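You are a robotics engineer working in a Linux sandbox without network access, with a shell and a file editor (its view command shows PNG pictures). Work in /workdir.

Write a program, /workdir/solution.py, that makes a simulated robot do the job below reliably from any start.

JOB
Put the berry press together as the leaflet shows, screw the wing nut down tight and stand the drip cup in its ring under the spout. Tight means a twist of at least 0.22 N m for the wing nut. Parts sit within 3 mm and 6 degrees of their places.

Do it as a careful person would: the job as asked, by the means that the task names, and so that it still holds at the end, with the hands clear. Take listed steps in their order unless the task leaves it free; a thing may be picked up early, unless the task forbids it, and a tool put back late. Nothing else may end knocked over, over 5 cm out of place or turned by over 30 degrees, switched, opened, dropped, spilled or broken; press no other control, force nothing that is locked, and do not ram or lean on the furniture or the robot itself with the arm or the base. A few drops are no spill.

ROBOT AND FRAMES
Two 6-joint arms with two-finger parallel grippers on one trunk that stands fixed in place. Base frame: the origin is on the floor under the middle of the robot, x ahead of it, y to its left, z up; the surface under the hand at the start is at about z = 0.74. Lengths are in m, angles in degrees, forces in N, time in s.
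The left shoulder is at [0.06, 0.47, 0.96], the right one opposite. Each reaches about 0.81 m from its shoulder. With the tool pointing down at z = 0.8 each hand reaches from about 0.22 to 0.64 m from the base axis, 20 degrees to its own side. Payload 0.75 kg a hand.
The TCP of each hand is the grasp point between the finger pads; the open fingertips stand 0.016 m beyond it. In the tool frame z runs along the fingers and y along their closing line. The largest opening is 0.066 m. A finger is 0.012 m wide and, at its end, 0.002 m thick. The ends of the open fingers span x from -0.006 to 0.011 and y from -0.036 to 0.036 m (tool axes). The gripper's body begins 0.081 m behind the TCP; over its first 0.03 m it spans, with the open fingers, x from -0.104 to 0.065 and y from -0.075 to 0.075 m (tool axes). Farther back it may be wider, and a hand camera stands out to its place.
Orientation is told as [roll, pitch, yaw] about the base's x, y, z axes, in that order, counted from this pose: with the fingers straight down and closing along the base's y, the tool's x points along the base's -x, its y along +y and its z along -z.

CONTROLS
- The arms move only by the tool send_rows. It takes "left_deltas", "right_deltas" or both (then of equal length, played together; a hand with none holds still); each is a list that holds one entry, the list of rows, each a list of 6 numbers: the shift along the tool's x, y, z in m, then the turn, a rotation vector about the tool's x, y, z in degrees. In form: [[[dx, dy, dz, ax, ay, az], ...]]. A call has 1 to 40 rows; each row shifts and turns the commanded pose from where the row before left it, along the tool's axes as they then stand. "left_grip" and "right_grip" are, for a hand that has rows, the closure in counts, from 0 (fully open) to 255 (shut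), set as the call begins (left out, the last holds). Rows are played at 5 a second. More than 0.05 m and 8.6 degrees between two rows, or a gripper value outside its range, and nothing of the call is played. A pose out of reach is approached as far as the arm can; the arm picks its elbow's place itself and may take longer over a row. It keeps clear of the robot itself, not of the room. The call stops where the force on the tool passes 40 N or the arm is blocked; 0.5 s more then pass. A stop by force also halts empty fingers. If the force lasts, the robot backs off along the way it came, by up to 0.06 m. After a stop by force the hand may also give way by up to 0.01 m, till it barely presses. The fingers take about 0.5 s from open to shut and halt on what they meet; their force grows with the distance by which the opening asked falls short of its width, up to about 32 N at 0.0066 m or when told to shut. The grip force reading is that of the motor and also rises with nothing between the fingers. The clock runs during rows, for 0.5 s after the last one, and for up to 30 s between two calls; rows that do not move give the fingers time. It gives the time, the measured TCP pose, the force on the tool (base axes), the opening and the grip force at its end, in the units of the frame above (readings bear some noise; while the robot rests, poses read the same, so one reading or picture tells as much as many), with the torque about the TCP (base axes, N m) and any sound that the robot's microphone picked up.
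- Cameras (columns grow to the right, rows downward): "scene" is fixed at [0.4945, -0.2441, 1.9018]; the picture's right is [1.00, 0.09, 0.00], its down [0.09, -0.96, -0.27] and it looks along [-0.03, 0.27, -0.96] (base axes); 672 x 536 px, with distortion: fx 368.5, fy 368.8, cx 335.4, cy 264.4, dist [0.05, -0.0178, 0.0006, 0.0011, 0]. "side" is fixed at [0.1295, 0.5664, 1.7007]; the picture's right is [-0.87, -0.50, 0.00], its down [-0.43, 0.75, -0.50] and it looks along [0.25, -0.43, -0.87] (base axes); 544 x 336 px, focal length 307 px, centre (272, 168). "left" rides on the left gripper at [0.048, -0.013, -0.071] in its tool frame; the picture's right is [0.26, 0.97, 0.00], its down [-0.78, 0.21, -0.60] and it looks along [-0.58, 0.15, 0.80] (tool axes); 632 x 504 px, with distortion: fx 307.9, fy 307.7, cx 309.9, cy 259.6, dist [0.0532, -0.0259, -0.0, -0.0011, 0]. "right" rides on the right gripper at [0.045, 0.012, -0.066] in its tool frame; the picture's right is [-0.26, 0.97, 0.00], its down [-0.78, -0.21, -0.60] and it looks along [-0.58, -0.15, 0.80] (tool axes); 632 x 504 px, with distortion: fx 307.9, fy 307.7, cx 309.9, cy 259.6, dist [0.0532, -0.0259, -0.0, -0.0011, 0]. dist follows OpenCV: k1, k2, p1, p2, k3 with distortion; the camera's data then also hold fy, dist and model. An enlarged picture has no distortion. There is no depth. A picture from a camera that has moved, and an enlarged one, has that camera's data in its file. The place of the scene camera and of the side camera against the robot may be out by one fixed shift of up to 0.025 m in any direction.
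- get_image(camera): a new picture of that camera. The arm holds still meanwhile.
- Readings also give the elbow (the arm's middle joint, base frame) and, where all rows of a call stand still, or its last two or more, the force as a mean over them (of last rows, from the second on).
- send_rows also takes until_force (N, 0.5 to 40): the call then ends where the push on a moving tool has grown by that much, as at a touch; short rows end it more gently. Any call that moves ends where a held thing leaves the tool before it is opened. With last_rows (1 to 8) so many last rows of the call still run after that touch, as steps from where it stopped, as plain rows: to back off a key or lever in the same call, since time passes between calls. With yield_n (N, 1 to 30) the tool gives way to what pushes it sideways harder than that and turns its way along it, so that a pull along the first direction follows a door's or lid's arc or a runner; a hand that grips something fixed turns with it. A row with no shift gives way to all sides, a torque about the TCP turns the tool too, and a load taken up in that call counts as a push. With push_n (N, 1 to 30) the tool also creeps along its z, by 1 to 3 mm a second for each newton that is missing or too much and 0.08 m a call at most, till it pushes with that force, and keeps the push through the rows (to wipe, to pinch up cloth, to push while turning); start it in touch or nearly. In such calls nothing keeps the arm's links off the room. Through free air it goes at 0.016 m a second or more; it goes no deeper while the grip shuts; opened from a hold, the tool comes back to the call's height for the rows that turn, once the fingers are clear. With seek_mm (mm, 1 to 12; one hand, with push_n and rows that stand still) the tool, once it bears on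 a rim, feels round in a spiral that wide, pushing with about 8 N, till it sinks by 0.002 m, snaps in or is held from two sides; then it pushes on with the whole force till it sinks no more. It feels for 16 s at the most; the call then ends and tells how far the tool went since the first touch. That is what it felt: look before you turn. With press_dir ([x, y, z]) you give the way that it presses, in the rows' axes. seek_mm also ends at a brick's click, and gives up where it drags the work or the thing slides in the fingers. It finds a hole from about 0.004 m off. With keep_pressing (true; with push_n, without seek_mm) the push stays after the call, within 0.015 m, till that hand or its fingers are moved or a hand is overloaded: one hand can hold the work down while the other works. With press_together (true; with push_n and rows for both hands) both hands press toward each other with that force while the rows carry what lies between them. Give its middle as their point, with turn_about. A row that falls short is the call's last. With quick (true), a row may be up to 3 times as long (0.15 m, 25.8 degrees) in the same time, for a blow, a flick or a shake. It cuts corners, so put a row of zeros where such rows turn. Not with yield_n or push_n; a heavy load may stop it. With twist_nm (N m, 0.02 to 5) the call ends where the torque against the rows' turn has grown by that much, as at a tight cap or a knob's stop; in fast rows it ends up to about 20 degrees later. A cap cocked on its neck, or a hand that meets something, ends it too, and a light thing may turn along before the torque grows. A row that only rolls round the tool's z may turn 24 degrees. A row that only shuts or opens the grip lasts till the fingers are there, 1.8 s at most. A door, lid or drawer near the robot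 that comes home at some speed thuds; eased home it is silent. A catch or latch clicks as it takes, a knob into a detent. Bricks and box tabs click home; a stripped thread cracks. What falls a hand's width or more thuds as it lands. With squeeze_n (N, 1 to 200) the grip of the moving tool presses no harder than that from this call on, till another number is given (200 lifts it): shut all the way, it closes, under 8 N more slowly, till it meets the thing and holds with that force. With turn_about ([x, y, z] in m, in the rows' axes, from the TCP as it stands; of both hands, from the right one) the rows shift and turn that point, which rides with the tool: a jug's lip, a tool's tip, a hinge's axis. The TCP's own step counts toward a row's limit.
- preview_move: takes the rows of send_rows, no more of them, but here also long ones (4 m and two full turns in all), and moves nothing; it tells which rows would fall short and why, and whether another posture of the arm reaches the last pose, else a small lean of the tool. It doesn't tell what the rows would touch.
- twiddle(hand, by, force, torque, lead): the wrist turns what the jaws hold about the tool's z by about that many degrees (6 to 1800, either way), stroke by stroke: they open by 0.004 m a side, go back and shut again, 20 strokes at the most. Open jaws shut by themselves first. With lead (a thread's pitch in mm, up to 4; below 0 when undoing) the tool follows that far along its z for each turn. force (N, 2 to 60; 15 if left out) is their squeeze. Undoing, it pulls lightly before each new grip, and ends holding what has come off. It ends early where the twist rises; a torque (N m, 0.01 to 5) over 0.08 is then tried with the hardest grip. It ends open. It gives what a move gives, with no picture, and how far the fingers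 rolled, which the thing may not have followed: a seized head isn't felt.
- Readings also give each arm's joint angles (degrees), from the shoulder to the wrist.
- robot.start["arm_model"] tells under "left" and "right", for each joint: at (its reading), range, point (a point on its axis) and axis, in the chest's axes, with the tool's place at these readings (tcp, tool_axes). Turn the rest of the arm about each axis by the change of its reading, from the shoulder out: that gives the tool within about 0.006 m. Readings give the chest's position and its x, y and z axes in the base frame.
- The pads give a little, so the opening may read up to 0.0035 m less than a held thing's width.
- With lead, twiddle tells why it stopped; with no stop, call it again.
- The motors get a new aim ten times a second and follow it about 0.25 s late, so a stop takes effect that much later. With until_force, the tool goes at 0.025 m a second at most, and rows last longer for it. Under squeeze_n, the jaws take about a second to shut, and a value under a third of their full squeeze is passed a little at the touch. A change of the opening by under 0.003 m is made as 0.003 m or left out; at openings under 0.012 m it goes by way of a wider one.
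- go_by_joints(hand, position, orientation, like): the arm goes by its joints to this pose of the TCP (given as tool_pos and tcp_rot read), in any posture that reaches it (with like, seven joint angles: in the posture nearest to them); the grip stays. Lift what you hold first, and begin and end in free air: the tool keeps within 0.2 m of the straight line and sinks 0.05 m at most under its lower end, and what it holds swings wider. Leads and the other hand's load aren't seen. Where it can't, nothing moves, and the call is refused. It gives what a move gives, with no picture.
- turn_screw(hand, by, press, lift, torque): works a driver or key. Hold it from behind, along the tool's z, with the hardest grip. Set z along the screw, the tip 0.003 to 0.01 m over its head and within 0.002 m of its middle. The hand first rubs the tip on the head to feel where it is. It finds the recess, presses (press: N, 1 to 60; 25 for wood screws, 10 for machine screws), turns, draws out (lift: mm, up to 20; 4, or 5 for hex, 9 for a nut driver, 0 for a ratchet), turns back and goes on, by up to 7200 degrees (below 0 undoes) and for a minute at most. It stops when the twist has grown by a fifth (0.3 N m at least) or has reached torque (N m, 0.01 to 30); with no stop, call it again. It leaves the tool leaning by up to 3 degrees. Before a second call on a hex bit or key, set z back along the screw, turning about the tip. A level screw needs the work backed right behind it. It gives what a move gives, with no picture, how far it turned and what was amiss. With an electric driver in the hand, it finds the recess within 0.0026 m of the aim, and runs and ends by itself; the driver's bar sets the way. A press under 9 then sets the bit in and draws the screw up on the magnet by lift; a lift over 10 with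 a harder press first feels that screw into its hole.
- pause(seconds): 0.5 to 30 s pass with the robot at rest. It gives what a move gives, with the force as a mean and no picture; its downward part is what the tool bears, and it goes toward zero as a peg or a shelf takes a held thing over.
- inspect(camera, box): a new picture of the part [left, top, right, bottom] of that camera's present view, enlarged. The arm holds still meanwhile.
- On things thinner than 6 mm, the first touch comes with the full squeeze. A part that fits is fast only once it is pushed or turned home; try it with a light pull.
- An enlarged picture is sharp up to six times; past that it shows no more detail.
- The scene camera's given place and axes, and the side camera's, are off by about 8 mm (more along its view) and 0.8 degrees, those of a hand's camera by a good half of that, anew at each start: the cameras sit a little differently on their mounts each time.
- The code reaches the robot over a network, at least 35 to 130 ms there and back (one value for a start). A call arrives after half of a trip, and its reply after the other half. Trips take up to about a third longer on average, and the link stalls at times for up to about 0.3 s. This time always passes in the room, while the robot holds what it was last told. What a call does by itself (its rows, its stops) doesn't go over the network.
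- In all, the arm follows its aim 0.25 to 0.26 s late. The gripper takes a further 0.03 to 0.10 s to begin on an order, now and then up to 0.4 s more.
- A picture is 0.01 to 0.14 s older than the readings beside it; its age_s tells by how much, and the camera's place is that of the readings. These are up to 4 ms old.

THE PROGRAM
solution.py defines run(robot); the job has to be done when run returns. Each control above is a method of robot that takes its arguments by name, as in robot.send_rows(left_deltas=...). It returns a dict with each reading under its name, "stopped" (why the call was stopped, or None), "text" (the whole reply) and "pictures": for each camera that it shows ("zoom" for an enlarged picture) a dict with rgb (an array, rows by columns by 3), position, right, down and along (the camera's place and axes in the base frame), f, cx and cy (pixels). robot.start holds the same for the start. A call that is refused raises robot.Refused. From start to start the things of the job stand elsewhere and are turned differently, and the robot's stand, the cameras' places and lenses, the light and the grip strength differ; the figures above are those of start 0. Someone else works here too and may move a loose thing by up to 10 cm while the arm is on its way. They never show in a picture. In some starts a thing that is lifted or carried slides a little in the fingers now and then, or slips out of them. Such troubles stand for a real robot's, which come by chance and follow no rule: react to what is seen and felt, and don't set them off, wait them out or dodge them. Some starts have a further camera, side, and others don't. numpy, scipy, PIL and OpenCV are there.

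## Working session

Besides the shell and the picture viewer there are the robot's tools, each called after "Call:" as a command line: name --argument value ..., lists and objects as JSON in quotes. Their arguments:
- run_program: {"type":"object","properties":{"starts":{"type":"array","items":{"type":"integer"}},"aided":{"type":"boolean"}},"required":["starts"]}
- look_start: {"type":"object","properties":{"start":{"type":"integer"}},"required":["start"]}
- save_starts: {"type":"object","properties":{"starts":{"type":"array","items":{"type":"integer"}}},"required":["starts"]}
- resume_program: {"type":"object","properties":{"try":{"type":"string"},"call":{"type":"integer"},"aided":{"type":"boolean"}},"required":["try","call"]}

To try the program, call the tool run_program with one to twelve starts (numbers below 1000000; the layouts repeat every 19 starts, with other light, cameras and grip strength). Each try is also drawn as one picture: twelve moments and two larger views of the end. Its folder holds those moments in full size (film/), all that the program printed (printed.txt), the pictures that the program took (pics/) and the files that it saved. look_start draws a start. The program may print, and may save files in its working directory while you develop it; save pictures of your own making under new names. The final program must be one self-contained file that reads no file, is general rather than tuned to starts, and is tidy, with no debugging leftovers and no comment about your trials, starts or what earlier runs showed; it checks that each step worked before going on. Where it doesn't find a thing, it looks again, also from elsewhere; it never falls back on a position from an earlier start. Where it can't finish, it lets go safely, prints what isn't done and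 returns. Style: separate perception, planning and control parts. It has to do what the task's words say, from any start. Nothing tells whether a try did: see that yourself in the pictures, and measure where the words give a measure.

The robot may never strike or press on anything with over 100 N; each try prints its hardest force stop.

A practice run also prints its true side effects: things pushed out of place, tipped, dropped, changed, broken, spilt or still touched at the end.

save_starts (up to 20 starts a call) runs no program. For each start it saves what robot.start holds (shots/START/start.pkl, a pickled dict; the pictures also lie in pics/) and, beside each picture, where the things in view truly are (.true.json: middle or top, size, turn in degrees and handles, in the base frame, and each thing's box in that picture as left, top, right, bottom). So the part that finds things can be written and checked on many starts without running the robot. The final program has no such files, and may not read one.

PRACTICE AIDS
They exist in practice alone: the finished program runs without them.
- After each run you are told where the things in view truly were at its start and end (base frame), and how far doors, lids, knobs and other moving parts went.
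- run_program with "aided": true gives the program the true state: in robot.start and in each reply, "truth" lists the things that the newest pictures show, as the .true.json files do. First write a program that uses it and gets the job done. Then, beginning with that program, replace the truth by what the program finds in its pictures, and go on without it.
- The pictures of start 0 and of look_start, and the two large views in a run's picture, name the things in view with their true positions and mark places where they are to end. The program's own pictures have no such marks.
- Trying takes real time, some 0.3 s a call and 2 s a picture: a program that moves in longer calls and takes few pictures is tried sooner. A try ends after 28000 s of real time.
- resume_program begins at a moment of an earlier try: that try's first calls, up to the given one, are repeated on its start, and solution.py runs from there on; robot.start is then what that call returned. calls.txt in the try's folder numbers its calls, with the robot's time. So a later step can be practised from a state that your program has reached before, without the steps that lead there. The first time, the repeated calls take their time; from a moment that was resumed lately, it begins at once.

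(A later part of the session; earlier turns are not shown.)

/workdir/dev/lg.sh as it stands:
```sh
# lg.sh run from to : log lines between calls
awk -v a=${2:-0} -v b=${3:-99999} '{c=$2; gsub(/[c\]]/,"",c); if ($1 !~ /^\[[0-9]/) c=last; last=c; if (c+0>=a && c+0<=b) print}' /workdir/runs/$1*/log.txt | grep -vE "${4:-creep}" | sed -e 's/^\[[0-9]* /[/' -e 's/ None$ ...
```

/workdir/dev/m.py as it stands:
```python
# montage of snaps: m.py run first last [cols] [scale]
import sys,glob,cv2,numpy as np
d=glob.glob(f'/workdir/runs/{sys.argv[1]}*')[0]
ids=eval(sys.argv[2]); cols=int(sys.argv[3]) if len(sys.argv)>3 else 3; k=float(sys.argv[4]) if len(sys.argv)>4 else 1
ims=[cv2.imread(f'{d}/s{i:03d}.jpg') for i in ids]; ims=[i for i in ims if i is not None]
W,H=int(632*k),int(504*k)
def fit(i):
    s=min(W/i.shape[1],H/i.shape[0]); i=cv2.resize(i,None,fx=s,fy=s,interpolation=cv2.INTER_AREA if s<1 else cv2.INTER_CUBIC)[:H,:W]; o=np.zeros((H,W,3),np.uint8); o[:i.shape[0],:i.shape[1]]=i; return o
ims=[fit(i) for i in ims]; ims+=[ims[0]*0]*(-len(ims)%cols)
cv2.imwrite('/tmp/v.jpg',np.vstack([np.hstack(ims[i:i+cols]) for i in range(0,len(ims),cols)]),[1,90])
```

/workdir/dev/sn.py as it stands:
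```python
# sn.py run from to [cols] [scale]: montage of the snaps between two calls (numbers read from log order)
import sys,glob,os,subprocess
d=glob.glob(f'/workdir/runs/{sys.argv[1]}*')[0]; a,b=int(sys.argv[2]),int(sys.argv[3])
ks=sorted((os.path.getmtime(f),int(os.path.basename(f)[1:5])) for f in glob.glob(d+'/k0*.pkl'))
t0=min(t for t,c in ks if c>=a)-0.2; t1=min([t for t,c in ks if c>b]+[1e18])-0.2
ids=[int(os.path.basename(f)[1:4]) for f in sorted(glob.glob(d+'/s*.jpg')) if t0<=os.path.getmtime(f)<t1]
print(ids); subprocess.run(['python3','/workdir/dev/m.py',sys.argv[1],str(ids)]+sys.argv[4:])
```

```bash
cd /workdir; echo == 51; grep -A40 "##### drip cup" runs/043_start51/log.txt | cut -c1-150; echo == 49;  grep -A40 "##### drip cup" runs/043_start49/log.txt | cut -c1-150| tail -14; echo == 50; grep -A45 "##### hoop" runs/043_start50/log.txt | grep -v " lay " | cut -c1-150; ls runs/043_start51/s*.jpg | tail -3
```

```text
== 51
[964 c711] ##### drip cup
[964 c711] ===== at[38,-25]:r 0.3 w54z24 t-7 o66 > drip :r 0.3 w54z24 t-10 o66
[969 c715] see drip cup 0.95 0.87 [-4.5, 1.0, 3.2]mm [-0.2, 5.1, -0.1]deg
[970 c715] chain at[38,-25]:r 0.4 w54z24 t-12 o66 > drip :r 0.3 w54z24 t-10 o66
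[972 c718] see drip cup 0.79 0.87 [1.2, 1.0, 1.4]mm [0.5, -1.4, 0.1]deg
[974 c721] at part [-0.0, -0.4, -0.7]
[976 c723] closed [51.8, 54.0]
[984 c728] held 0.72 0.74 [-0.2, 0.1, 0.3]mm [-0.4, -0.5, 0.1]deg [0.1, 0.09, 0.08]
[984 c728] press 0.7 0.25 [-0.0, 1.8, -0.3]mm [-0.4, 0.5, -0.1]deg [0.16, 0.09, 0.22]
[984 c728] slip [0.1, -1.7, -1.8]mm [0.1, 0.5, 0.0]deg
[988 c731] held 0.69 0.71 [-0.1, -0.1, 0.0]mm [-0.1, -0.2, -0.0]deg [0.1, 0.08, 0.09]
[988 c731] press 0.6 0.21 [-0.0, 0.9, -0.3]mm [-0.6, 0.7, -0.2]deg [0.2, 0.08, 0.15]
[990 c734] try 0 [0.8, 1.3, 3.1]mm [0.1, -0.2, -0.2]deg
[991 c735]    lower [3.0, -0.0] -0.1
[993 c736]    lower [-0.0, 1.8] 1.5
[995 c737]    lower [-3.0, 3.8] 2.8
[995 c737] in 0 [0.6, 0.8, 0.8]mm [0.0, -0.1, -0.3]deg
[997 c738]    lower [-3.0, 3.7] 0.8
[997 c738] down [0.5, 0.7, 0.7]mm [0.0, -0.1, -0.3]deg
[1002 c742] press 0.71 0.25 [-0.3, 1.6, -0.1]mm [-0.2, 0.4, -0.1]deg [0.15, 0.08, 0.24]
[1002 c742] seated 0.85 0.83 0.87 [-1.6, -2.7, 1.5]mm [-2.8, 1.7, 0.0]deg
[1006 c745] cpu 116.930110885 MB 335.36328125
== 49
[980 c798] press 0.63 0.21 [-1.6, 0.5, -0.8]mm [-0.0, 0.4, 0.2]deg [0.17, 0.09, 0.24]
[980 c798] slip [-0.1, 0.1, -0.2]mm [-0.4, 0.1, -0.0]deg
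[984 c801] held 0.78 0.77 [-0.1, -0.2, 0.1]mm [0.4, -0.1, -0.0]deg [0.1, 0.09, 0.1]
[984 c801] press 0.64 0.2 [-1.6, -0.2, 0.0]mm [-0.2, 0.6, 0.2]deg [0.2, 0.06, 0.19]
[986 c804] try 0 [-0.2, 3.0, 4.8]mm [0.5, -0.0, -0.4]deg
[987 c805]    lower [3.0, -0.8] -0.3
[988 c806]    lower [-0.0, 0.6] -0.1
[990 c807]    lower [-3.0, 1.7] 3.4
[990 c807] in 0 [-1.0, 1.0, -1.3]mm [0.1, 0.2, 0.1]deg
[991 c808]    lower [-3.0, 1.6] -0.8
[991 c808] down [-1.1, 0.9, -1.4]mm [0.1, 0.2, 0.1]deg
[995 c812] press 0.7 0.24 [-1.5, -0.4, -0.9]mm [-0.3, 0.4, 0.2]deg [0.15, 0.09, 0.23]
[996 c812] seated 0.95 0.92 0.75 [-0.6, -1.8, -0.0]mm [-0.1, 0.4, -0.0]deg
[999 c815] cpu 110.017275975 MB 325.04296875
== 50
[464 c377] ##### hoop
[464 c377] ===== at[57,43]:l 0.4 w12z9 t-7 o34 > hoop:l 0.2 w12z9 t-10 o27
[468 c380] see hoop 0.79 0.4 [0.1, -5.5, -0.1]mm [2.7, -5.2, 1.0]deg
[468 c380] chain at[57,43]:l 0.3 w12z9 t-12 o34 > hoop:l 0.2 w12z9 t-10 o27
[470 c383] see hoop 0.73 0.39 [-0.8, -0.9, -0.3]mm [0.7, -0.6, -0.0]deg
[472 c386] at part [-0.3, -1.5, 0.2]
[473 c388] closed [11.4, 12.0]
[476 c390] held 0.64 0.68 [-5.6, 1.2, 31.4]mm [2.5, -17.6, 0.4]deg [0.24, 0.12, 0.34]
[476 c390] TROUBLE hoop the hoop hangs down in the fingers
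[477 c391] held 0.83 0.81 [-0.4, -1.3, 3.5]mm [-3.4, -4.2, -2.7]deg [0.22, 0.09, 0.3]
[506 c427] follow 0.81 [-0.2, -0.3, -0.0]mm [0.0, 0.0, -0.0]deg
[521 c427] survey [] 16
[521 c427] ===== at[57,43]:l 0.3 w12z9 t-7 o34 > hoop:l 0.2 w12z9 t-10 o27
[529 c430] see hoop 0.76 0.44 [6.0, -7.1, 0.2]mm [3.5, -6.2, 1.6]deg
[529 c430] chain at[57,42]:l 0.3 w12z9 t-7 o34 > hoop:l 0.2 w12z9 t-5 o27
[531 c433] see hoop 0.74 0.41 [1.2, -0.2, -1.0]mm [0.4, 0.7, -0.8]deg
[533 c436] at part [1.3, 0.2, 0.5]
[534 c438] closed [11.4, 12.0]
[537 c440] held 0.56 0.53 [0.3, -0.8, 1.7]mm [-0.5, -1.8, -0.9]deg [0.21, 0.26, 0.33]
[544 c444] held 0.79 0.75 [-1.9, -0.0, 10.9]mm [-2.7, -5.7, 0.7]deg [0.15, 0.18, 0.31]
[548 c447] held 0.74 0.72 [-0.1, -0.1, 0.5]mm [-0.6, -0.5, -0.1]deg [0.17, 0.19, 0.35]
[548 c447] press 0.8 0.24 [1.5, -1.3, 0.7]mm [0.3, -0.0, -0.0]deg [0.19, 0.23, 0.35]
[548 c447] slip [-1.3, 1.2, 1.7]mm [-3.7, 8.2, -0.6]deg
[548 c447] anew hoop:l 0.2 w12z11 t5 o27
[552 c450] held 0.8 0.76 [0.1, 0.1, -0.2]mm [0.4, 0.2, 0.2]deg [0.15, 0.13, 0.31]
[556 c453] held 0.74 0.71 [-0.1, -0.1, 0.5]mm [-0.5, -0.3, -0.1]deg [0.16, 0.15, 0.35]
[556 c453] press 0.79 0.27 [1.0, -1.4, 0.6]mm [0.3, 0.0, -0.0]deg [0.21, 0.26, 0.34]
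[556 c453] slip [-0.0, 0.1, 0.1]mm [-0.1, 0.1, 0.0]deg
[560 c456] held 0.79 0.75 [0.2, -0.0, -0.6]mm [0.3, 0.6, -0.0]deg [0.18, 0.14, 0.34]
[560 c456] press 0.72 0.13 [1.0, -1.5, 0.4]mm [0.1, 0.1, 0.1]deg [0.21, 0.29, 0.29]
[562 c459] try 0 [0.4, -0.9, 18.9]mm [0.1, -0.2, 0.2]deg
[563 c460]    lower [16.0, -1.6] -0.7
runs/043_start51/s097.jpg
runs/043_start51/s098.jpg
runs/043_start51/s099.jpg
```

```bash
cd /workdir; echo == 46; awk '/##### stave 5/{p=1} p&&/#####/&&!/stave 5/{exit} p' runs/043_start46/log.txt | grep -vE "lower" | cut -c1-150 | head -120; grep -E "\] (nut|press) [0-9]" runs/043_start46/log.txt | grep -B1 " nut " | grep -v '^--' | cut -c1-110
```

```text
== 46
[421 c365] ##### stave 5
[422 c365] ===== at[71,12]:l 3.7 w32z50 t-52 o54 up > S5:l 3.0 w32z50 t-53 o41
[426 c368] see stave 0.91 0.89 [2.0, -0.1, 2.2]mm [-0.2, -0.6, 0.1]deg
[427 c368] chain at[71,12]:l 3.5 w32z68 t-53 o54 up > S5:l 3.5 w32z68 t-53 o41
[429 c371] see stave 0.86 0.62 [0.0, 0.2, 0.1]mm [0.1, 0.4, 0.1]deg
[430 c374] at part [0.6, 0.1, 0.2]
[431 c376] closed [31.2, 32.0]
[439 c381] held 0.84 0.83 [3.1, 0.0, -0.6]mm [-1.1, 4.6, -0.9]deg [0.18, 0.46, 0.06]
[439 c381] press 0.75 0.12 [1.5, 0.5, 1.6]mm [0.1, -0.4, -0.3]deg [0.12, 0.44, 0.09]
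[439 c381] slip [-3.2, 0.1, 1.3]mm [0.0, -4.4, -1.4]deg
[442 c384] held 0.86 0.85 [-0.2, 0.1, 0.2]mm [-0.7, -0.2, -0.5]deg [0.16, 0.43, 0.06]
[442 c384] press 0.79 0.1 [1.8, 0.3, 1.4]mm [0.1, -0.3, -0.3]deg [0.11, 0.39, 0.08]
[444 c387] try 0 [0.1, -0.6, 14.1]mm [-0.3, -0.0, 0.0]deg
[449 c392] try 1 [1.5, 0.3, 17.9]mm [0.1, -0.4, 0.2]deg
[453 c397] try 2 [0.4, 2.2, 17.1]mm [0.3, 0.3, 0.1]deg
[457 c401] held 0.92 0.9 [1.0, 0.3, -1.7]mm [-1.0, 1.1, -0.5]deg [0.15, 0.41, 0.05]
[458 c401] press 0.79 0.11 [1.7, 0.4, 1.6]mm [0.1, -0.4, -0.2]deg [0.11, 0.39, 0.08]
[460 c404] try 3 [-0.9, -0.6, 13.8]mm [-0.2, 0.1, -0.0]deg
[464 c409] try 4 [0.3, -0.8, 17.3]mm [0.0, -0.1, -0.2]deg
[470 c415] try 5 [1.4, 0.8, 15.9]mm [0.2, -0.1, -0.2]deg
[475 c420] held 0.88 0.87 [-0.0, 0.1, -0.0]mm [-0.6, 0.1, -0.3]deg [0.15, 0.41, 0.05]
[475 c420] press 0.72 0.11 [2.0, 0.2, 1.5]mm [0.1, -0.3, -0.3]deg [0.11, 0.4, 0.08]
[477 c423] try 6 [-0.3, -0.5, 14.0]mm [-0.4, -0.0, 0.2]deg
[481 c428] try 7 [1.4, -0.3, 17.6]mm [0.5, -0.0, -0.1]deg
[486 c433] try 8 [-0.3, 0.1, 14.1]mm [-0.3, -0.1, -0.1]deg
[491 c437] held 0.88 0.88 [0.7, -0.0, -1.2]mm [-0.4, 1.1, -0.2]deg [0.14, 0.39, 0.04]
[491 c437] press 0.75 0.12 [1.6, 0.3, 1.7]mm [0.2, -0.3, -0.3]deg [0.1, 0.4, 0.08]
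[494 c440] try 9 [-0.9, -2.4, 15.3]mm [-0.2, -0.0, 0.2]deg
[500 c446] try 10 [0.2, 1.2, 14.3]mm [0.2, -0.2, 0.2]deg
[506 c452] try 11 [-1.8, -0.4, 14.8]mm [0.1, -0.1, -0.1]deg
[509 c455] held 0.82 0.81 [0.8, -0.2, -1.6]mm [0.1, 1.3, -0.1]deg [0.14, 0.4, 0.04]
[509 c455] press 0.77 0.1 [1.7, 0.1, 1.7]mm [0.2, -0.3, -0.5]deg [0.1, 0.4, 0.08]
[511 c458] try 12 [3.4, -2.5, 18.1]mm [0.2, -0.0, -0.5]deg
[517 c463] try 13 [-0.8, 2.1, 15.0]mm [-0.1, 0.1, 0.1]deg
[524 c469] try 14 [-1.3, -0.7, 15.1]mm [-0.3, -0.0, 0.2]deg
[527 c472] held 0.88 0.87 [0.3, 0.0, -0.6]mm [0.1, 0.4, 0.1]deg [0.14, 0.4, 0.04]
[527 c472] press 0.75 0.09 [1.9, 0.2, 1.6]mm [0.1, -0.3, -0.5]deg [0.11, 0.4, 0.08]
[530 c475] try 15 [3.1, -0.6, 14.7]mm [-0.1, -0.0, 0.3]deg
[536 c481] try 16 [-2.1, 2.5, 16.0]mm [-0.3, 0.2, 0.1]deg
[543 c487] try 17 [0.6, -4.3, 15.2]mm [0.0, 0.1, -0.3]deg
[547 c490] held 0.87 0.85 [0.1, -0.0, -0.1]mm [0.6, -0.2, 0.5]deg [0.14, 0.41, 0.05]
[547 c490] press 0.74 0.09 [1.7, 0.0, 1.8]mm [0.2, -0.2, -0.4]deg [0.1, 0.38, 0.08]
[548 c491] TROUBLE stave 5 the stave does not go in
[549 c492] held 0.89 0.86 [0.0, -0.0, -0.1]mm [-0.0, 0.2, -0.1]deg [0.14, 0.41, 0.04]
[552 c495] held 0.85 0.84 [-0.0, 0.0, 0.0]mm [0.1, -0.2, 0.1]deg [0.14, 0.41, 0.04]
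[552 c495] press 0.75 0.07 [1.6, 0.4, 1.6]mm [0.2, -0.2, -0.6]deg [0.12, 0.45, 0.11]
[552 c495] slip [0.2, -0.0, 0.0]mm [0.0, 0.2, 0.2]deg
[555 c498] held 0.87 0.85 [-0.1, 0.0, 0.1]mm [-0.1, -0.0, 0.0]deg [0.14, 0.41, 0.04]
[555 c498] press 0.75 0.08 [1.7, 0.8, 1.6]mm [0.3, -0.3, -0.4]deg [0.12, 0.41, 0.09]
[558 c501] try 0 [0.6, 0.7, 14.9]mm [0.3, -0.1, -0.1]deg
[564 c507] try 1 [-0.7, 0.5, 15.9]mm [-0.0, 0.2, 0.1]deg
[569 c512] try 2 [0.8, -0.3, 13.6]mm [-0.0, -0.0, -0.1]deg
[575 c517] held 0.87 0.86 [0.4, -0.0, -0.7]mm [0.3, 0.3, 0.2]deg [0.14, 0.41, 0.04]
[575 c517] press 0.7 0.09 [1.9, 0.4, 1.6]mm [0.2, -0.3, -0.5]deg [0.11, 0.43, 0.08]
[578 c520] try 3 [-0.3, -0.4, 16.7]mm [0.2, -0.1, -0.1]deg
[585 c526] try 4 [-0.3, 1.9, 16.9]mm [-0.1, 0.0, 0.3]deg
[590 c531] try 5 [-1.2, 0.6, 14.6]mm [-0.3, 0.1, -0.1]deg
[597 c536] held 0.82 0.82 [0.2, -0.1, -0.3]mm [0.6, 0.0, 0.4]deg [0.14, 0.42, 0.04]
[597 c536] press 0.73 0.1 [1.6, 0.1, 1.9]mm [0.2, -0.3, -0.4]deg [0.11, 0.41, 0.08]
[599 c539] try 6 [0.9, 1.9, 18.4]mm [0.4, -0.3, -0.1]deg
[605 c545] try 7 [2.0, -0.2, 14.3]mm [-0.2, 0.1, -0.1]deg
[613 c551] try 8 [-2.6, 0.1, 14.2]mm [-0.1, -0.2, 0.0]deg
[618 c555] held 0.87 0.85 [0.7, 0.0, -1.2]mm [0.2, 1.2, 0.1]deg [0.14, 0.43, 0.04]
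[618 c555] press 0.72 0.09 [1.4, 0.2, 1.7]mm [0.1, -0.3, -0.4]deg [0.12, 0.42, 0.08]
[621 c558] try 9 [2.1, -1.7, 16.5]mm [-0.2, -0.1, 0.3]deg
[627 c564] try 10 [0.2, 1.1, 14.8]mm [0.3, 0.1, -0.0]deg
[635 c570] try 11 [-2.0, -2.3, 15.1]mm [-0.4, 0.1, 0.2]deg
[638 c573] held 0.85 0.86 [-0.3, -0.1, 0.4]mm [-0.0, -0.3, -0.1]deg [0.14, 0.42, 0.05]
[638 c573] press 0.78 0.09 [1.9, -0.0, 1.7]mm [0.2, -0.2, -0.3]deg [0.13, 0.41, 0.09]
[641 c576] try 12 [2.6, -0.4, 14.4]mm [-0.1, 0.1, -0.0]deg
[648 c582] try 13 [-2.3, 1.7, 15.0]mm [-0.4, 0.0, 0.4]deg
[655 c588] try 14 [-0.2, -1.2, 15.1]mm [-0.2, 0.1, 0.0]deg
[660 c592] held 0.85 0.85 [0.1, 0.0, -0.1]mm [0.0, 0.1, 0.0]deg [0.14, 0.42, 0.05]
[660 c592] press 0.74 0.08 [1.4, 0.3, 1.7]mm [0.1, -0.2, -0.6]deg [0.13, 0.41, 0.09]
[663 c595] try 15 [2.8, 2.6, 14.8]mm [0.2, -0.3, 0.3]deg
[669 c601] try 16 [-3.6, -0.8, 15.4]mm [-0.2, 0.2, -0.2]deg
[674 c606] try 17 [2.0, -0.2, 17.7]mm [0.6, 0.0, 0.0]deg
[680 c611] held 0.87 0.86 [0.3, -0.1, -0.5]mm [0.5, 0.1, 0.2]deg [0.14, 0.41, 0.04]
[680 c611] press 0.8 0.09 [1.8, 0.6, 1.6]mm [0.3, -0.3, -0.4]deg [0.12, 0.35, 0.08]
[682 c612] TROUBLE stave 5 the stave does not go in
[683 c613] held 0.84 0.85 [0.0, -0.1, -0.1]mm [0.3, 0.2, 0.1]deg [0.14, 0.44, 0.04]
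[690 c617] held 0.87 0.86 [3.0, 0.1, 5.2]mm [0.5, -2.7, 0.5]deg [0.13, 0.49, 0.06]
[690 c617] slip [0.3, 0.1, 5.3]mm [-0.2, 2.7, 0.7]deg
[691 c617] anew spot[38,60]:l 1.9 w32z74 t-59 o47
[695 c620] held 0.87 0.87 [0.0, -0.1, -0.1]mm [0.8, -0.0, 0.5]deg [0.12, 0.52, 0.05]
[695 c620] slip [0.1, 0.0, -0.0]mm [0.0, 0.0, 0.9]deg
[698 c623] held 0.86 0.86 [-0.2, 0.1, 0.3]mm [-0.2, -0.4, -0.0]deg [0.12, 0.52, 0.05]
[702 c627] down [1.0, -1.4, 3.9]mm [0.0, -0.3, -0.1]deg
[718 c649] follow 0.81 [0.1, 0.0, 0.0]mm [0.0, -0.0, -0.1]deg
[728 c649] survey [('thrust', 0.69)] 16
[728 c649] ===== at[38,60]:l 0.2 w14z52 t23 o36 > S5:l 0.7 w14z52 t23 o29
[734 c652] see stave 0.95 0.99 [-0.8, -3.6, 1.7]mm [0.1, -0.7, -0.1]deg
[734 c652] chain at[38,60]:l 0.2 w14z52 t22 o36 > S5:l 0.7 w14z52 t23 o29
[736 c655] see stave 0.79 0.98 [0.7, 0.2, 1.7]mm [-0.0, -0.1, 0.0]deg
[738 c658] at part [-0.4, -0.3, 0.0]
[740 c660] closed [12.9, 14.0]
[748 c665] held 0.77 0.81 [1.0, -0.1, 3.5]mm [-0.0, 2.1, -0.0]deg [0.32, 0.12, 0.22]
[748 c665] press 0.81 0.25 [1.5, 0.1, 1.8]mm [0.1, 0.0, 0.3]deg [0.12, 0.12, 0.17]
[748 c665] slip [0.2, 0.5, 1.9]mm [-2.2, 0.0, -0.0]deg
[751 c668] held 0.74 0.81 [0.2, 0.0, -0.2]mm [0.0, 0.2, -0.2]deg [0.31, 0.11, 0.25]
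[751 c668] press 0.76 0.25 [1.8, -0.0, 1.8]mm [0.1, -0.0, 0.1]deg [0.11, 0.11, 0.16]
[753 c671] try 0 [1.6, -1.4, 15.0]mm [-0.2, -0.3, 0.0]deg
[757 c674] in 0 [0.2, -0.0, 5.5]mm [-0.1, -0.1, 0.1]deg
[760 c676] down [0.1, 0.6, 1.0]mm [0.1, -0.1, 0.1]deg
[763 c680] press 0.78 0.29 [1.2, 0.3, 1.7]mm [0.1, 0.1, 0.2]deg [0.14, 0.12, 0.17]
[763 c680] seated 0.79 0.84 0.79 [-0.0, 0.1, 1.4]mm [-0.0, -0.1, -0.2]deg
[1037 c917] press 0.0 0.0 [0.0, 0.0, 0.0]mm [0.0, 0.0, 0.0]deg [2.93, 2.94, 1.82]
[1038 c917] nut 0.85 0.73 [0.3, 0.8, 199.3]mm [-0.2, 0.4, 134.8]deg 44.9 [0.16, 0.09, 0.11] None
[1049 c922] press 0.0 0.0 [0.0, 0.0, 0.0]mm [0.0, 0.0, 0.0]deg [2.7, 2.77, 1.84]
[1050 c922] nut 0.84 0.47 [0.6, 1.2, 198.3]mm [0.1, 0.1, 63.2]deg -26.7 [0.09, 0.07, 0.04] None
[1059 c924] press 0.0 0.0 [0.0, 0.0, 0.0]mm [0.0, 0.0, 0.0]deg [2.69, 2.76, 1.84]
[1059 c924] nut 0.85 0.46 [0.5, 1.4, 197.2]mm [0.1, 0.1, 63.0]deg -27.0 [0.09, 0.07, 0.04] None
[1070 c926] press 0.0 0.0 [0.0, 0.0, 0.0]mm [0.0, 0.0, 0.0]deg [2.68, 2.75, 1.84]
[1071 c926] nut 0.77 0.45 [0.2, 1.4, 196.2]mm [0.0, 0.1, 61.9]deg -28.0 [0.09, 0.07, 0.04] None
[1083 c928] press 0.0 0.0 [0.0, 0.0, 0.0]mm [0.0, 0.0, 0.0]deg [2.68, 2.75, 1.84]
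[1083 c928] nut 0.84 0.48 [0.4, 1.2, 195.3]mm [-0.0, 0.1, 58.2]deg -31.7 [0.1, 0.07, 0.04] None
[1093 c930] press 0.0 0.0 [0.0, 0.0, 0.0]mm [0.0, 0.0, 0.0]deg [2.67, 2.74, 1.84]
[1093 c930] nut 0.79 0.48 [0.4, 1.1, 194.3]mm [0.1, 0.2, 61.4]deg -28.5 [0.09, 0.07, 0.04] None
[1104 c932] press 0.0 0.0 [0.0, 0.0, 0.0]mm [0.0, 0.0, 0.0]deg [2.66, 2.73, 1.84]
[1105 c932] nut 0.83 0.47 [0.4, 1.0, 193.1]mm [0.1, 0.1, 60.7]deg -29.2 [0.09, 0.07, 0.04] None
[1115 c934] press 0.0 0.0 [0.0, 0.0, 0.0]mm [0.0, 0.0, 0.0]deg [2.66, 2.72, 1.84]
[1116 c934] nut 0.81 0.47 [0.5, 1.2, 192.2]mm [0.1, 0.1, 60.6]deg -29.3 [0.09, 0.07, 0.04] None
[1126 c936] press 0.0 0.0 [0.0, 0.0, 0.0]mm [0.0, 0.0, 0.0]deg [2.66, 2.72, 1.84]
[1127 c936] nut 0.75 0.53 [0.3, 1.2, 191.1]mm [0.1, 0.1, 49.5]deg -40.5 [0.08, 0.07, 0.04] None
[1138 c938] press 0.0 0.0 [0.0, 0.0, 0.0]mm [0.0, 0.0, 0.0]deg [2.64, 2.71, 1.84]
[1139 c938] nut 0.82 0.47 [0.3, 1.2, 190.3]mm [0.1, 0.1, 63.4]deg -26.6 [0.1, 0.07, 0.04] None
[1163 c968] press 0.94 0.01 [0.9, 0.7, 0.6]mm [0.3, 0.0, 0.1]deg [1.46, 0.99, 1.06]
[1164 c968] nut 0.85 0.56 [-0.2, -0.1, 189.4]mm [0.2, -0.2, 62.6]deg -27.3 [0.19, 0.12, 0.13] None
[1240 c1014] press 0.0 0.0 [0.0, 0.0, 0.0]mm [0.0, 0.0, 0.0]deg [2.93, 2.95, 1.83]
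[1240 c1014] nut 0.83 0.37 [-0.1, -0.0, 186.9]mm [-0.7, 0.1, 105.8]deg 16.0 [0.24, 0.14, 0.22] None
```

```bash
cd /workdir; cat dev/stat.py; python3 dev/stat.py 043 | cut -c1-400; for r in runs/03[0247]* runs/043*; do echo -n "${r:5} "; awk '/##### drip cup/{p=1} p&&/\] down/{d=$0} p&&/\] seated/{s=$0} END{print substr(d,index(d,"down"),32), substr(s,index(s,"seated"))}' $r/log.txt; done;  bash dev/lg.sh 043_start46 387 404 | cut -c1-100
```

```text
import sys,glob,re,collections
S=collections.defaultdict(list)
for pat in sys.argv[1:]:
  for f in sorted(glob.glob(f'runs/{pat}*/log.txt')):
    key=None;n=0
    for l in open(f):
        m=re.search(r'\] (chain|anew) (.*)',l)
        if m:
            hs=m.group(2).split(' > '); h=hs[1] if m.group(1)=='chain' and len(hs)>1 else hs[0]
            g=re.search(r'w(\d+)z(\d+) t(-?\d+)',h)
            if g:
                nm=h.split(':')[0]; t=abs(int(g.group(3)))
                key=('S w'+g.group(1)+(' top' if int(g.group(2))>60 else '') if re.match(r'S\d',nm) else nm)+(' t>35' if t>35 else '')
        if '] try ' in l: n+=1
        if '] in ' in l or 'does not go in' in l: S[key].append(n if '] in ' in l else -n); n=0
for k in sorted(S,key=str): print(k,len(S[k]),dict(sorted(collections.Counter(S[k]).items())))
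S w14 26 {1: 18, 2: 7, 3: 1}
S w14 t>35 4 {1: 3, 2: 1}
S w32 1 {2: 1}
S w32 t>35 6 {1: 3, 2: 3}
S w32 top t>35 2 {-18: 2}
S w6 top 1 {1: 1}
S w6 top t>35 2 {1: 2}
drip  5 {1: 5}
hoop 3 {1: 3}
hoop t>35 2 {1: 2}
lower 3 {1: 3}
lower t>35 2 {1: 1, 5: 1}
press 1 {2: 1}
press t>35 4 {1: 4}
sieve 1 {1: 1}
sieve t>35 4 {1: 3, 3: 1}
thrus 1 {1: 1}
thrus t>35 4 {1: 4}
upper 1 {1: 1}
upper t>35 4 {1: 4}
wing  2 {1: 2}
wing  t>35 3 {1: 2, 2: 1}
030_start24 down [3.6, 0.1, 1.3]mm [0.2, -0. seated 0.9 0.87 0.85 [1.7, 0.9, 2.3]mm [-0.4, -0.2, 0.0]deg
030_start38 down [-0.3, -3.2, 0.3]mm [-0.5,  seated 0.94 0.93 0.75 [-1.6, -0.8, 1.3]mm [-0.0, 0.0, -0.0]deg
030_start39  
030_start40  
030_start41 down [-1.0, -2.9, 1.2]mm [-0.7,  seated 0.9 0.89 0.78 [0.4, -0.8, 1.2]mm [-0.1, -0.1, -0.0]deg
032_start25 down [-0.7, 2.3, 1.7]mm [0.5, 0. seated 0.92 0.91 0.82 [-0.1, 1.4, 1.6]mm [-0.6, 0.1, -0.0]deg
032_start26 down [-0.4, -3.4, -0.3]mm [-0.4, seated 0.85 0.85 0.75 [0.6, 1.5, 0.1]mm [-0.1, 0.8, 0.0]deg
032_start27 down [0.1, -1.9, 0.1]mm [-0.4, - seated 0.9 0.89 0.76 [-1.9, 0.2, 1.7]mm [0.5, 0.2, 0.0]deg
032_start29 down [0.2, 0.2, 1.5]mm [0.2, -0. seated 0.93 0.9 0.91 [-0.9, -0.9, 2.4]mm [0.9, -0.2, 0.0]deg
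032_start47  
034_start30 down [-1.2, -3.3, 0.2]mm [-0.7,  seated 0.94 0.91 0.81 [1.8, 0.4, -0.7]mm [0.7, -1.0, -0.0]deg
034_start31  
034_start32 down [-0.5, -0.6, -1.6]mm [-0.2, seated 0.94 0.92 0.74 [0.0, -1.3, 0.2]mm [-0.1, 0.3, -0.0]deg
034_start34 down [-0.4, -0.2, -1.4]mm [-0.2, seated 0.92 0.91 0.87 [-0.2, -0.2, -0.2]mm [0.6, 0.2, -0.0]deg
034_start36 down [0.8, 1.4, 0.8]mm [0.2, -0. seated 1.0 0.99 0.85 [-0.8, -0.3, 0.7]mm [1.0, -0.2, -0.0]deg
037_start31 down [0.1, -0.3, 0.4]mm [0.1, 0. seated 0.95 0.93 0.92 [-0.1, 0.3, 0.4]mm [1.1, 0.5, 0.0]deg
037_start42 down [-0.6, 0.8, 0.5]mm [0.1, 0. seated 0.95 0.95 0.92 [-0.9, 1.2, 0.5]mm [0.7, 0.2, -0.0]deg
037_start43 down [0.3, -0.1, -0.9]mm [0.2, 0 seated 0.93 0.92 0.87 [0.5, -0.4, -0.5]mm [-0.1, 0.4, -0.0]deg
037_start44 down [-0.7, 0.6, -0.1]mm [0.1, 0 seated 0.86 0.85 0.92 [-1.2, -0.1, 0.1]mm [-0.4, -0.3, -0.0]deg
037_start45 down [-0.2, -2.7, -0.9]mm [-0.1, seated 0.99 0.94 0.87 [1.6, 2.3, -1.2]mm [1.9, -1.3, 0.0]deg
043_start46 down [-0.8, -0.4, -1.1]mm [0.0,  seated 0.95 0.94 0.73 [-0.5, -0.8, -0.4]mm [0.6, 0.1, -0.0]deg
043_start48 down [0.8, 2.6, 0.7]mm [0.2, -0. seated 0.91 0.91 0.93 [0.4, 0.7, 0.5]mm [-0.2, 0.6, 0.0]deg
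043_start49 down [-1.1, 0.9, -1.4]mm [0.1, 0 seated 0.95 0.92 0.75 [-0.6, -1.8, -0.0]mm [-0.1, 0.4, -0.0]deg
043_start50 down [0.7, 1.8, 0.6]mm [0.2, -0. seated 0.96 0.96 0.91 [0.0, 1.6, 1.0]mm [-1.3, 0.0, 0.0]deg
043_start51 down [0.5, 0.7, 0.7]mm [0.0, -0. seated 0.85 0.83 0.87 [-1.6, -2.7, 1.5]mm [-2.8, 1.7, 0.0]deg
[c387] try 0 [0.1, -0.6, 14.1]mm [-0.3, -0.0, 0.0]deg
[c388]    lower [11.3, 2.7] 0.5
[c389]    lower [7.3, 6.7] 3.4
[c392] try 1 [1.5, 0.3, 17.9]mm [0.1, -0.4, 0.2]deg
[c393]    lower [12.3, 1.5] 5.8
[c394]    lower [9.3, 4.4] 8.1
[c397] try 2 [0.4, 2.2, 17.1]mm [0.3, 0.3, 0.1]deg
[c398]    lower [12.3, 2.5] 7.8
[c399]    lower [9.3, 5.4] 9.3
[c401] held 0.92 0.9 [1.0, 0.3, -1.7]mm [-1.0, 1.1, -0.5]deg [0.15, 0.41, 0.05]
[c401] press 0.79 0.11 [1.7, 0.4, 1.6]mm [0.1, -0.4, -0.2]deg [0.11, 0.39, 0.08]
[c404] try 3 [-0.9, -0.6, 13.8]mm [-0.2, 0.1, -0.0]deg
```

```bash
cd /workdir; bash dev/lg.sh 043_start46 960 1014 | grep -E "draw|friction" | cut -c1-120; python3 - <<'EOF'
import glob,os,subprocess
d='/workdir/runs/043_start46'
print([os.path.basename(f) for f in sorted(glob.glob(d+'/k03[89]*'))+sorted(glob.glob(d+'/k09[12]*'))])
EOF
python3 dev/sn.py 043_start46 917 926 2 0.8; cp /tmp/v.jpg /tmp/v1.jpg; python3 dev/m.py 043_start51 "[99]" 1 1.3; grep -n "def keep_look" -A8 dev/dbg.py
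```

```text
[c967] friction [[13.3, -11.8, 0.8], [-8.5, 9.6, -1.5], [-11.0, 12.1, -2.6], [13.3, -13.1, 1.1], [12.5, -12.6, 1.4]]
[c972]   draw 28 0 [40.5, 13.3] twist -0.09 [-9.7, 8.5, -0.5] [2.9, 4.5, 1.3]
[c973]   draw 20 9 [39.3, 12.1] twist -0.05 [-8.9, 9.8, -1.1] [3.0, 5.6, 0.7]
[c974]   draw 9 20 [38.9, 12.1] twist -0.03 [-9.2, 10.1, -0.9] [3.8, 5.3, 0.9]
[c975]   draw 2 28 [40.0, 12.6] twist -0.17 [-5.4, 6.8, 0.3] [5.7, 7.0, 1.4]
[c976]   draw -3 34 [41.5, 13.7] twist -0.04 [-6.5, 9.7, 0.7] [9.0, 10.0, 2.9]
[c977]   draw -7 38 [42.8, 13.7] twist 0.01 [-7.2, 10.8, -0.1] [13.1, 13.5, 3.9]
[c978]   draw -11 43 [42.7, 14.5] twist 0.07 [-6.1, 11.7, 1.0] [16.8, 16.6, 5.6]
[c979]   draw -14 46 [43.1, 14.4] twist -0.16 [1.2, 4.4, 3.7] [21.2, 20.3, 7.0]
[c980]   draw -30 66 [40.9, 15.5] twist 0.05 [-1.4, 7.5, 2.8] [19.6, 15.2, 9.3]
[c981]   draw -30 66 [40.8, 15.6] twist -0.1 [10.4, -3.7, 9.0] [25.0, 19.7, 11.4]
[c982]   draw -35 71 [40.0, 15.2] twist 0.01 [10.0, -2.7, 10.2] [27.9, 21.8, 12.9]
[c983]   draw -44 81 [39.7, 14.8] twist 0.16 [14.4, -7.0, 9.9] [28.8, 21.1, 14.3]
[c984]   draw -99 133 [58.0, 9.2] twist -0.42 [6.3, -8.5, 3.2] [-3.2, -5.1, 10.4]
[c985]   draw -109 149 [50.9, 8.9] twist -0.23 [8.2, -12.4, 2.9] [-5.9, -7.8, 9.1]
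[c986]   draw -119 162 [43.1, 8.4] twist -0.23 [7.5, -11.4, 2.7] [-6.0, -6.8, 7.5]
[c987]   draw -126 171 [36.5, 8.2] twist -0.13 [9.3, -11.6, 1.3] [-3.0, -4.7, 5.9]
[c988]   draw -138 183 [34.4, 6.7] twist -0.11 [9.5, -11.8, 0.2] [-1.9, -2.2, 2.9]
[c989]   draw -151 195 [35.2, 4.6] twist -0.14 [8.9, -10.6, -1.3] [-2.1, -0.7, -1.3]
[c990]   draw -161 205 [37.3, 7.8] twist -0.14 [7.8, -10.8, -0.4] [-3.1, -1.4, -1.3]
[c991]   draw -172 216 [36.2, 9.2] twist -0.08 [9.2, -11.2, -1.7] [-2.1, -0.5, -1.4]
[c992]   draw -180 225 [37.6, 10.8] twist -0.09 [8.1, -10.4, -1.5] [-3.1, -1.8, -0.6]
[c993]   draw 171 234 [38.4, 11.6] twist -0.06 [7.0, -10.5, -2.6] [-4.3, -2.5, 0.2]
[c994]   draw 163 242 [38.2, 11.6] twist -0.0 [6.6, -10.9, -2.0] [-5.0, -3.4, 0.7]
[c995]   draw 153 254 [37.7, 11.4] twist -0.02 [7.8, -9.5, -0.7] [-4.8, -3.0, 0.9]
[c996]   draw 143 264 [37.3, 11.4] twist 0.01 [8.3, -9.6, -2.1] [-4.8, -3.2, 1.3]
[c997]   draw 133 274 [37.4, 11.6] twist 0.07 [6.3, -9.0, -1.4] [-5.1, -3.3, 2.0]
[c998]   draw 125 282 [36.5, 12.8] twist 0.06 [-8.4, 5.9, -1.1] [-5.6, -4.5, 3.7]
[c999]   draw 114 293 [36.4, 11.5] twist 0.04 [-8.5, 5.1, 0.6] [-5.2, -4.8, 3.6]
[c1000]   draw 104 303 [37.9, 10.1] twist -0.03 [-8.0, 7.1, -0.4] [-5.6, -3.7, 2.8]
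[c1001]   draw 92 316 [39.9, 8.7] twist -0.06 [-8.2, 6.2, -0.2] [-3.9, -1.3, 1.2]
[c1002]   draw 81 328 [39.8, 10.2] twist -0.06 [-9.0, 6.3, 0.0] [-3.0, -0.1, 2.0]
[c1003]   draw 70 340 [39.0, 10.2] twist -0.06 [-9.2, 7.7, -0.6] [-2.4, 0.3, 2.0]
[c1004]   draw 61 350 [38.6, 8.6] twist -0.01 [-10.7, 8.5, -1.1] [-2.3, 0.8, 0.4]
[c1005]   draw 51 360 [43.8, 8.4] twist -0.23 [-6.6, 6.4, 2.1] [1.3, 5.6, -0.5]
[c1006]   draw 44 369 [45.6, 8.3] twist 0.12 [-11.5, 12.7, -0.6] [4.0, 10.2, -1.4]
[c1007]   draw 36 378 [47.5, 9.2] twist 0.23 [-12.7, 14.6, -0.6] [8.3, 14.8, -1.3]
[c1008]   draw 34 382 [47.3, 9.1] twist 0.28 [-12.7, 16.0, -1.5] [12.2, 18.8, -1.8]
[c1009]   draw 32 384 [47.4, 9.2] twist 0.34 [-12.8, 17.4, -0.2] [16.2, 23.2, -2.2]
[c1010]   draw 30 387 [47.2, 9.3] twist 0.13 [-8.5, 14.8, 1.3] [20.1, 27.2, -2.5]
[c1011]   draw 26 392 [47.1, 9.1] twist 0.61 [-16.2, 22.2, 0.6] [23.1, 33.0, -3.1]
['k0381_look.pkl', 'k0384_look.pkl', 'k0917_nut.pkl', 'k0922_nut.pkl', 'k0924_nut.pkl', 'k0926_nut.pkl', 'k0928_nut.pkl']
[109, 110, 111, 112]
59:def keep_look(job,arm,v,press):
60-    P=arm.pose@inverse(arm.grasp); T=job.world.press if press is None else press.T
61-    if DBG.get('keep'): keep('look',raw=v.raw,pic={k:x for k,x in DBG['pic'].items() if k!='rgb'},T=v.T,pose=arm.pose,P=P,press=T,kind=arm.held.kind.name,truth=DBG['truth'],opening=arm.opening,tint=job.eyes.tints[arm.name])
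62-    snap('look',v,[(PRESS,T),(arm.held.shape,P)],job.eyes.hiding(arm,[job.world.press_item,arm.held]))
```

View /tmp/v.jpg

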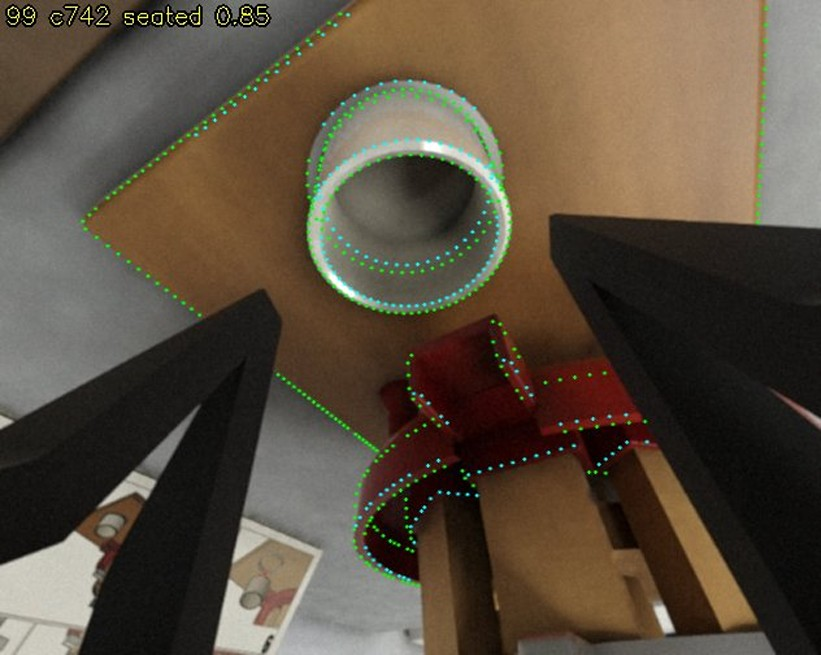

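View /tmp/v1.jpg

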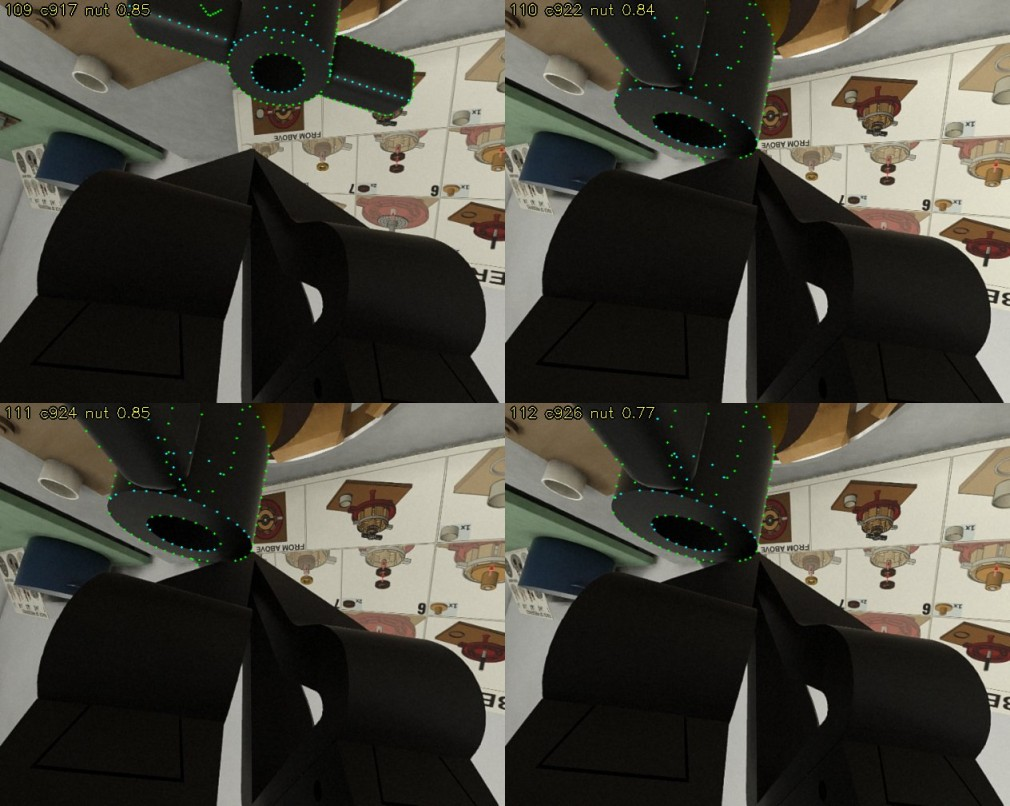

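```bash
cd /workdir; wc -l src/*; ls dev; ls runs | tail -20
```

```text
    35 src/00_head.py
   263 src/10_geometry.py
    78 src/15_kinematics.py
   144 src/20_models.py
   374 src/30_vision.py
    28 src/32_mosaic.py
    46 src/35_calibration.py
   120 src/36_world.py
   140 src/37_detect.py
   223 src/38_eyes.py
    61 src/40_goals.py
   531 src/42_planner.py
   216 src/50_arm.py
   502 src/60_job.py
  2761 total
__pycache__
a.png
armfit.py
armfit0.py
armfit2.py
armobs.pkl
b.png
baseD.pkl
baseD2.pkl
basefit.py
build.py
bundle.py
colors.py
cols.pkl
core.py
dbg.py
det.py
det0.png
det1.png
det10.png
det11.png
det12.png
det13.png
det14.png
det15.png
det16.png
det17.png
det18.png
det2.png
det3.png
det4.png
det5.png
det6.png
det7.png
det8.png
det9.png
dimfit.py
dry.py
e_ahead.py
e_cal.py
e_crank.py
e_creep.py
e_droop.py
e_full.py
e_ins.py
e_margin.py
e_mosaic.py
e_nut.py
e_parts.py
e_stack.py
e_step.py
e_zoom.py
e_zoom2.py
ed.py
exp.py
ff.py
fingerfit.py
fits.pkl
grid.py
hv.py
kin.py
lag.py
lag2.py
lg.sh
lib0.py
m.py
m0.png
m1.png
m2.png
m3.png
m4.png
mont.py
mos.py
mos0.pkl
mos1.pkl
mos10.pkl
mos11.pkl
mos12.pkl
mos13.pkl
mos14.pkl
mos15.pkl
mos16.pkl
mos17.pkl
mos18.pkl
mos2.pkl
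mos3.pkl
mos4.pkl
mos5.pkl
mos6.pkl
mos7.pkl
mos8.pkl
mos9.pkl
pa.sh
partfit.py
pc.py
plan.py
reach.py
rect.py
remos.py
sfit.py
sn.py
stat.py
stavefit.py
t.py
t2.py
t3.py
t4.py
top.py
tt.py
viz.py
why.py
world0.pkl
world1.pkl
world10.pkl
world11.pkl
world12.pkl
world13.pkl
world14.pkl
world15.pkl
world16.pkl
world17.pkl
world18.pkl
world2.pkl
world3.pkl
world4.pkl
world5.pkl
world6.pkl
world7.pkl
world8.pkl
world9.pkl
worlds.py
z2.py
z3.py
z4.py
037_start31
037_start42
037_start43
037_start44
037_start45
038_start31
038_start43
039_start31
039_start43
040_start42
040_start43
041_start31
041_start42
042_start42
042_start43
043_start46
043_start48
043_start49
043_start50
043_start51
```

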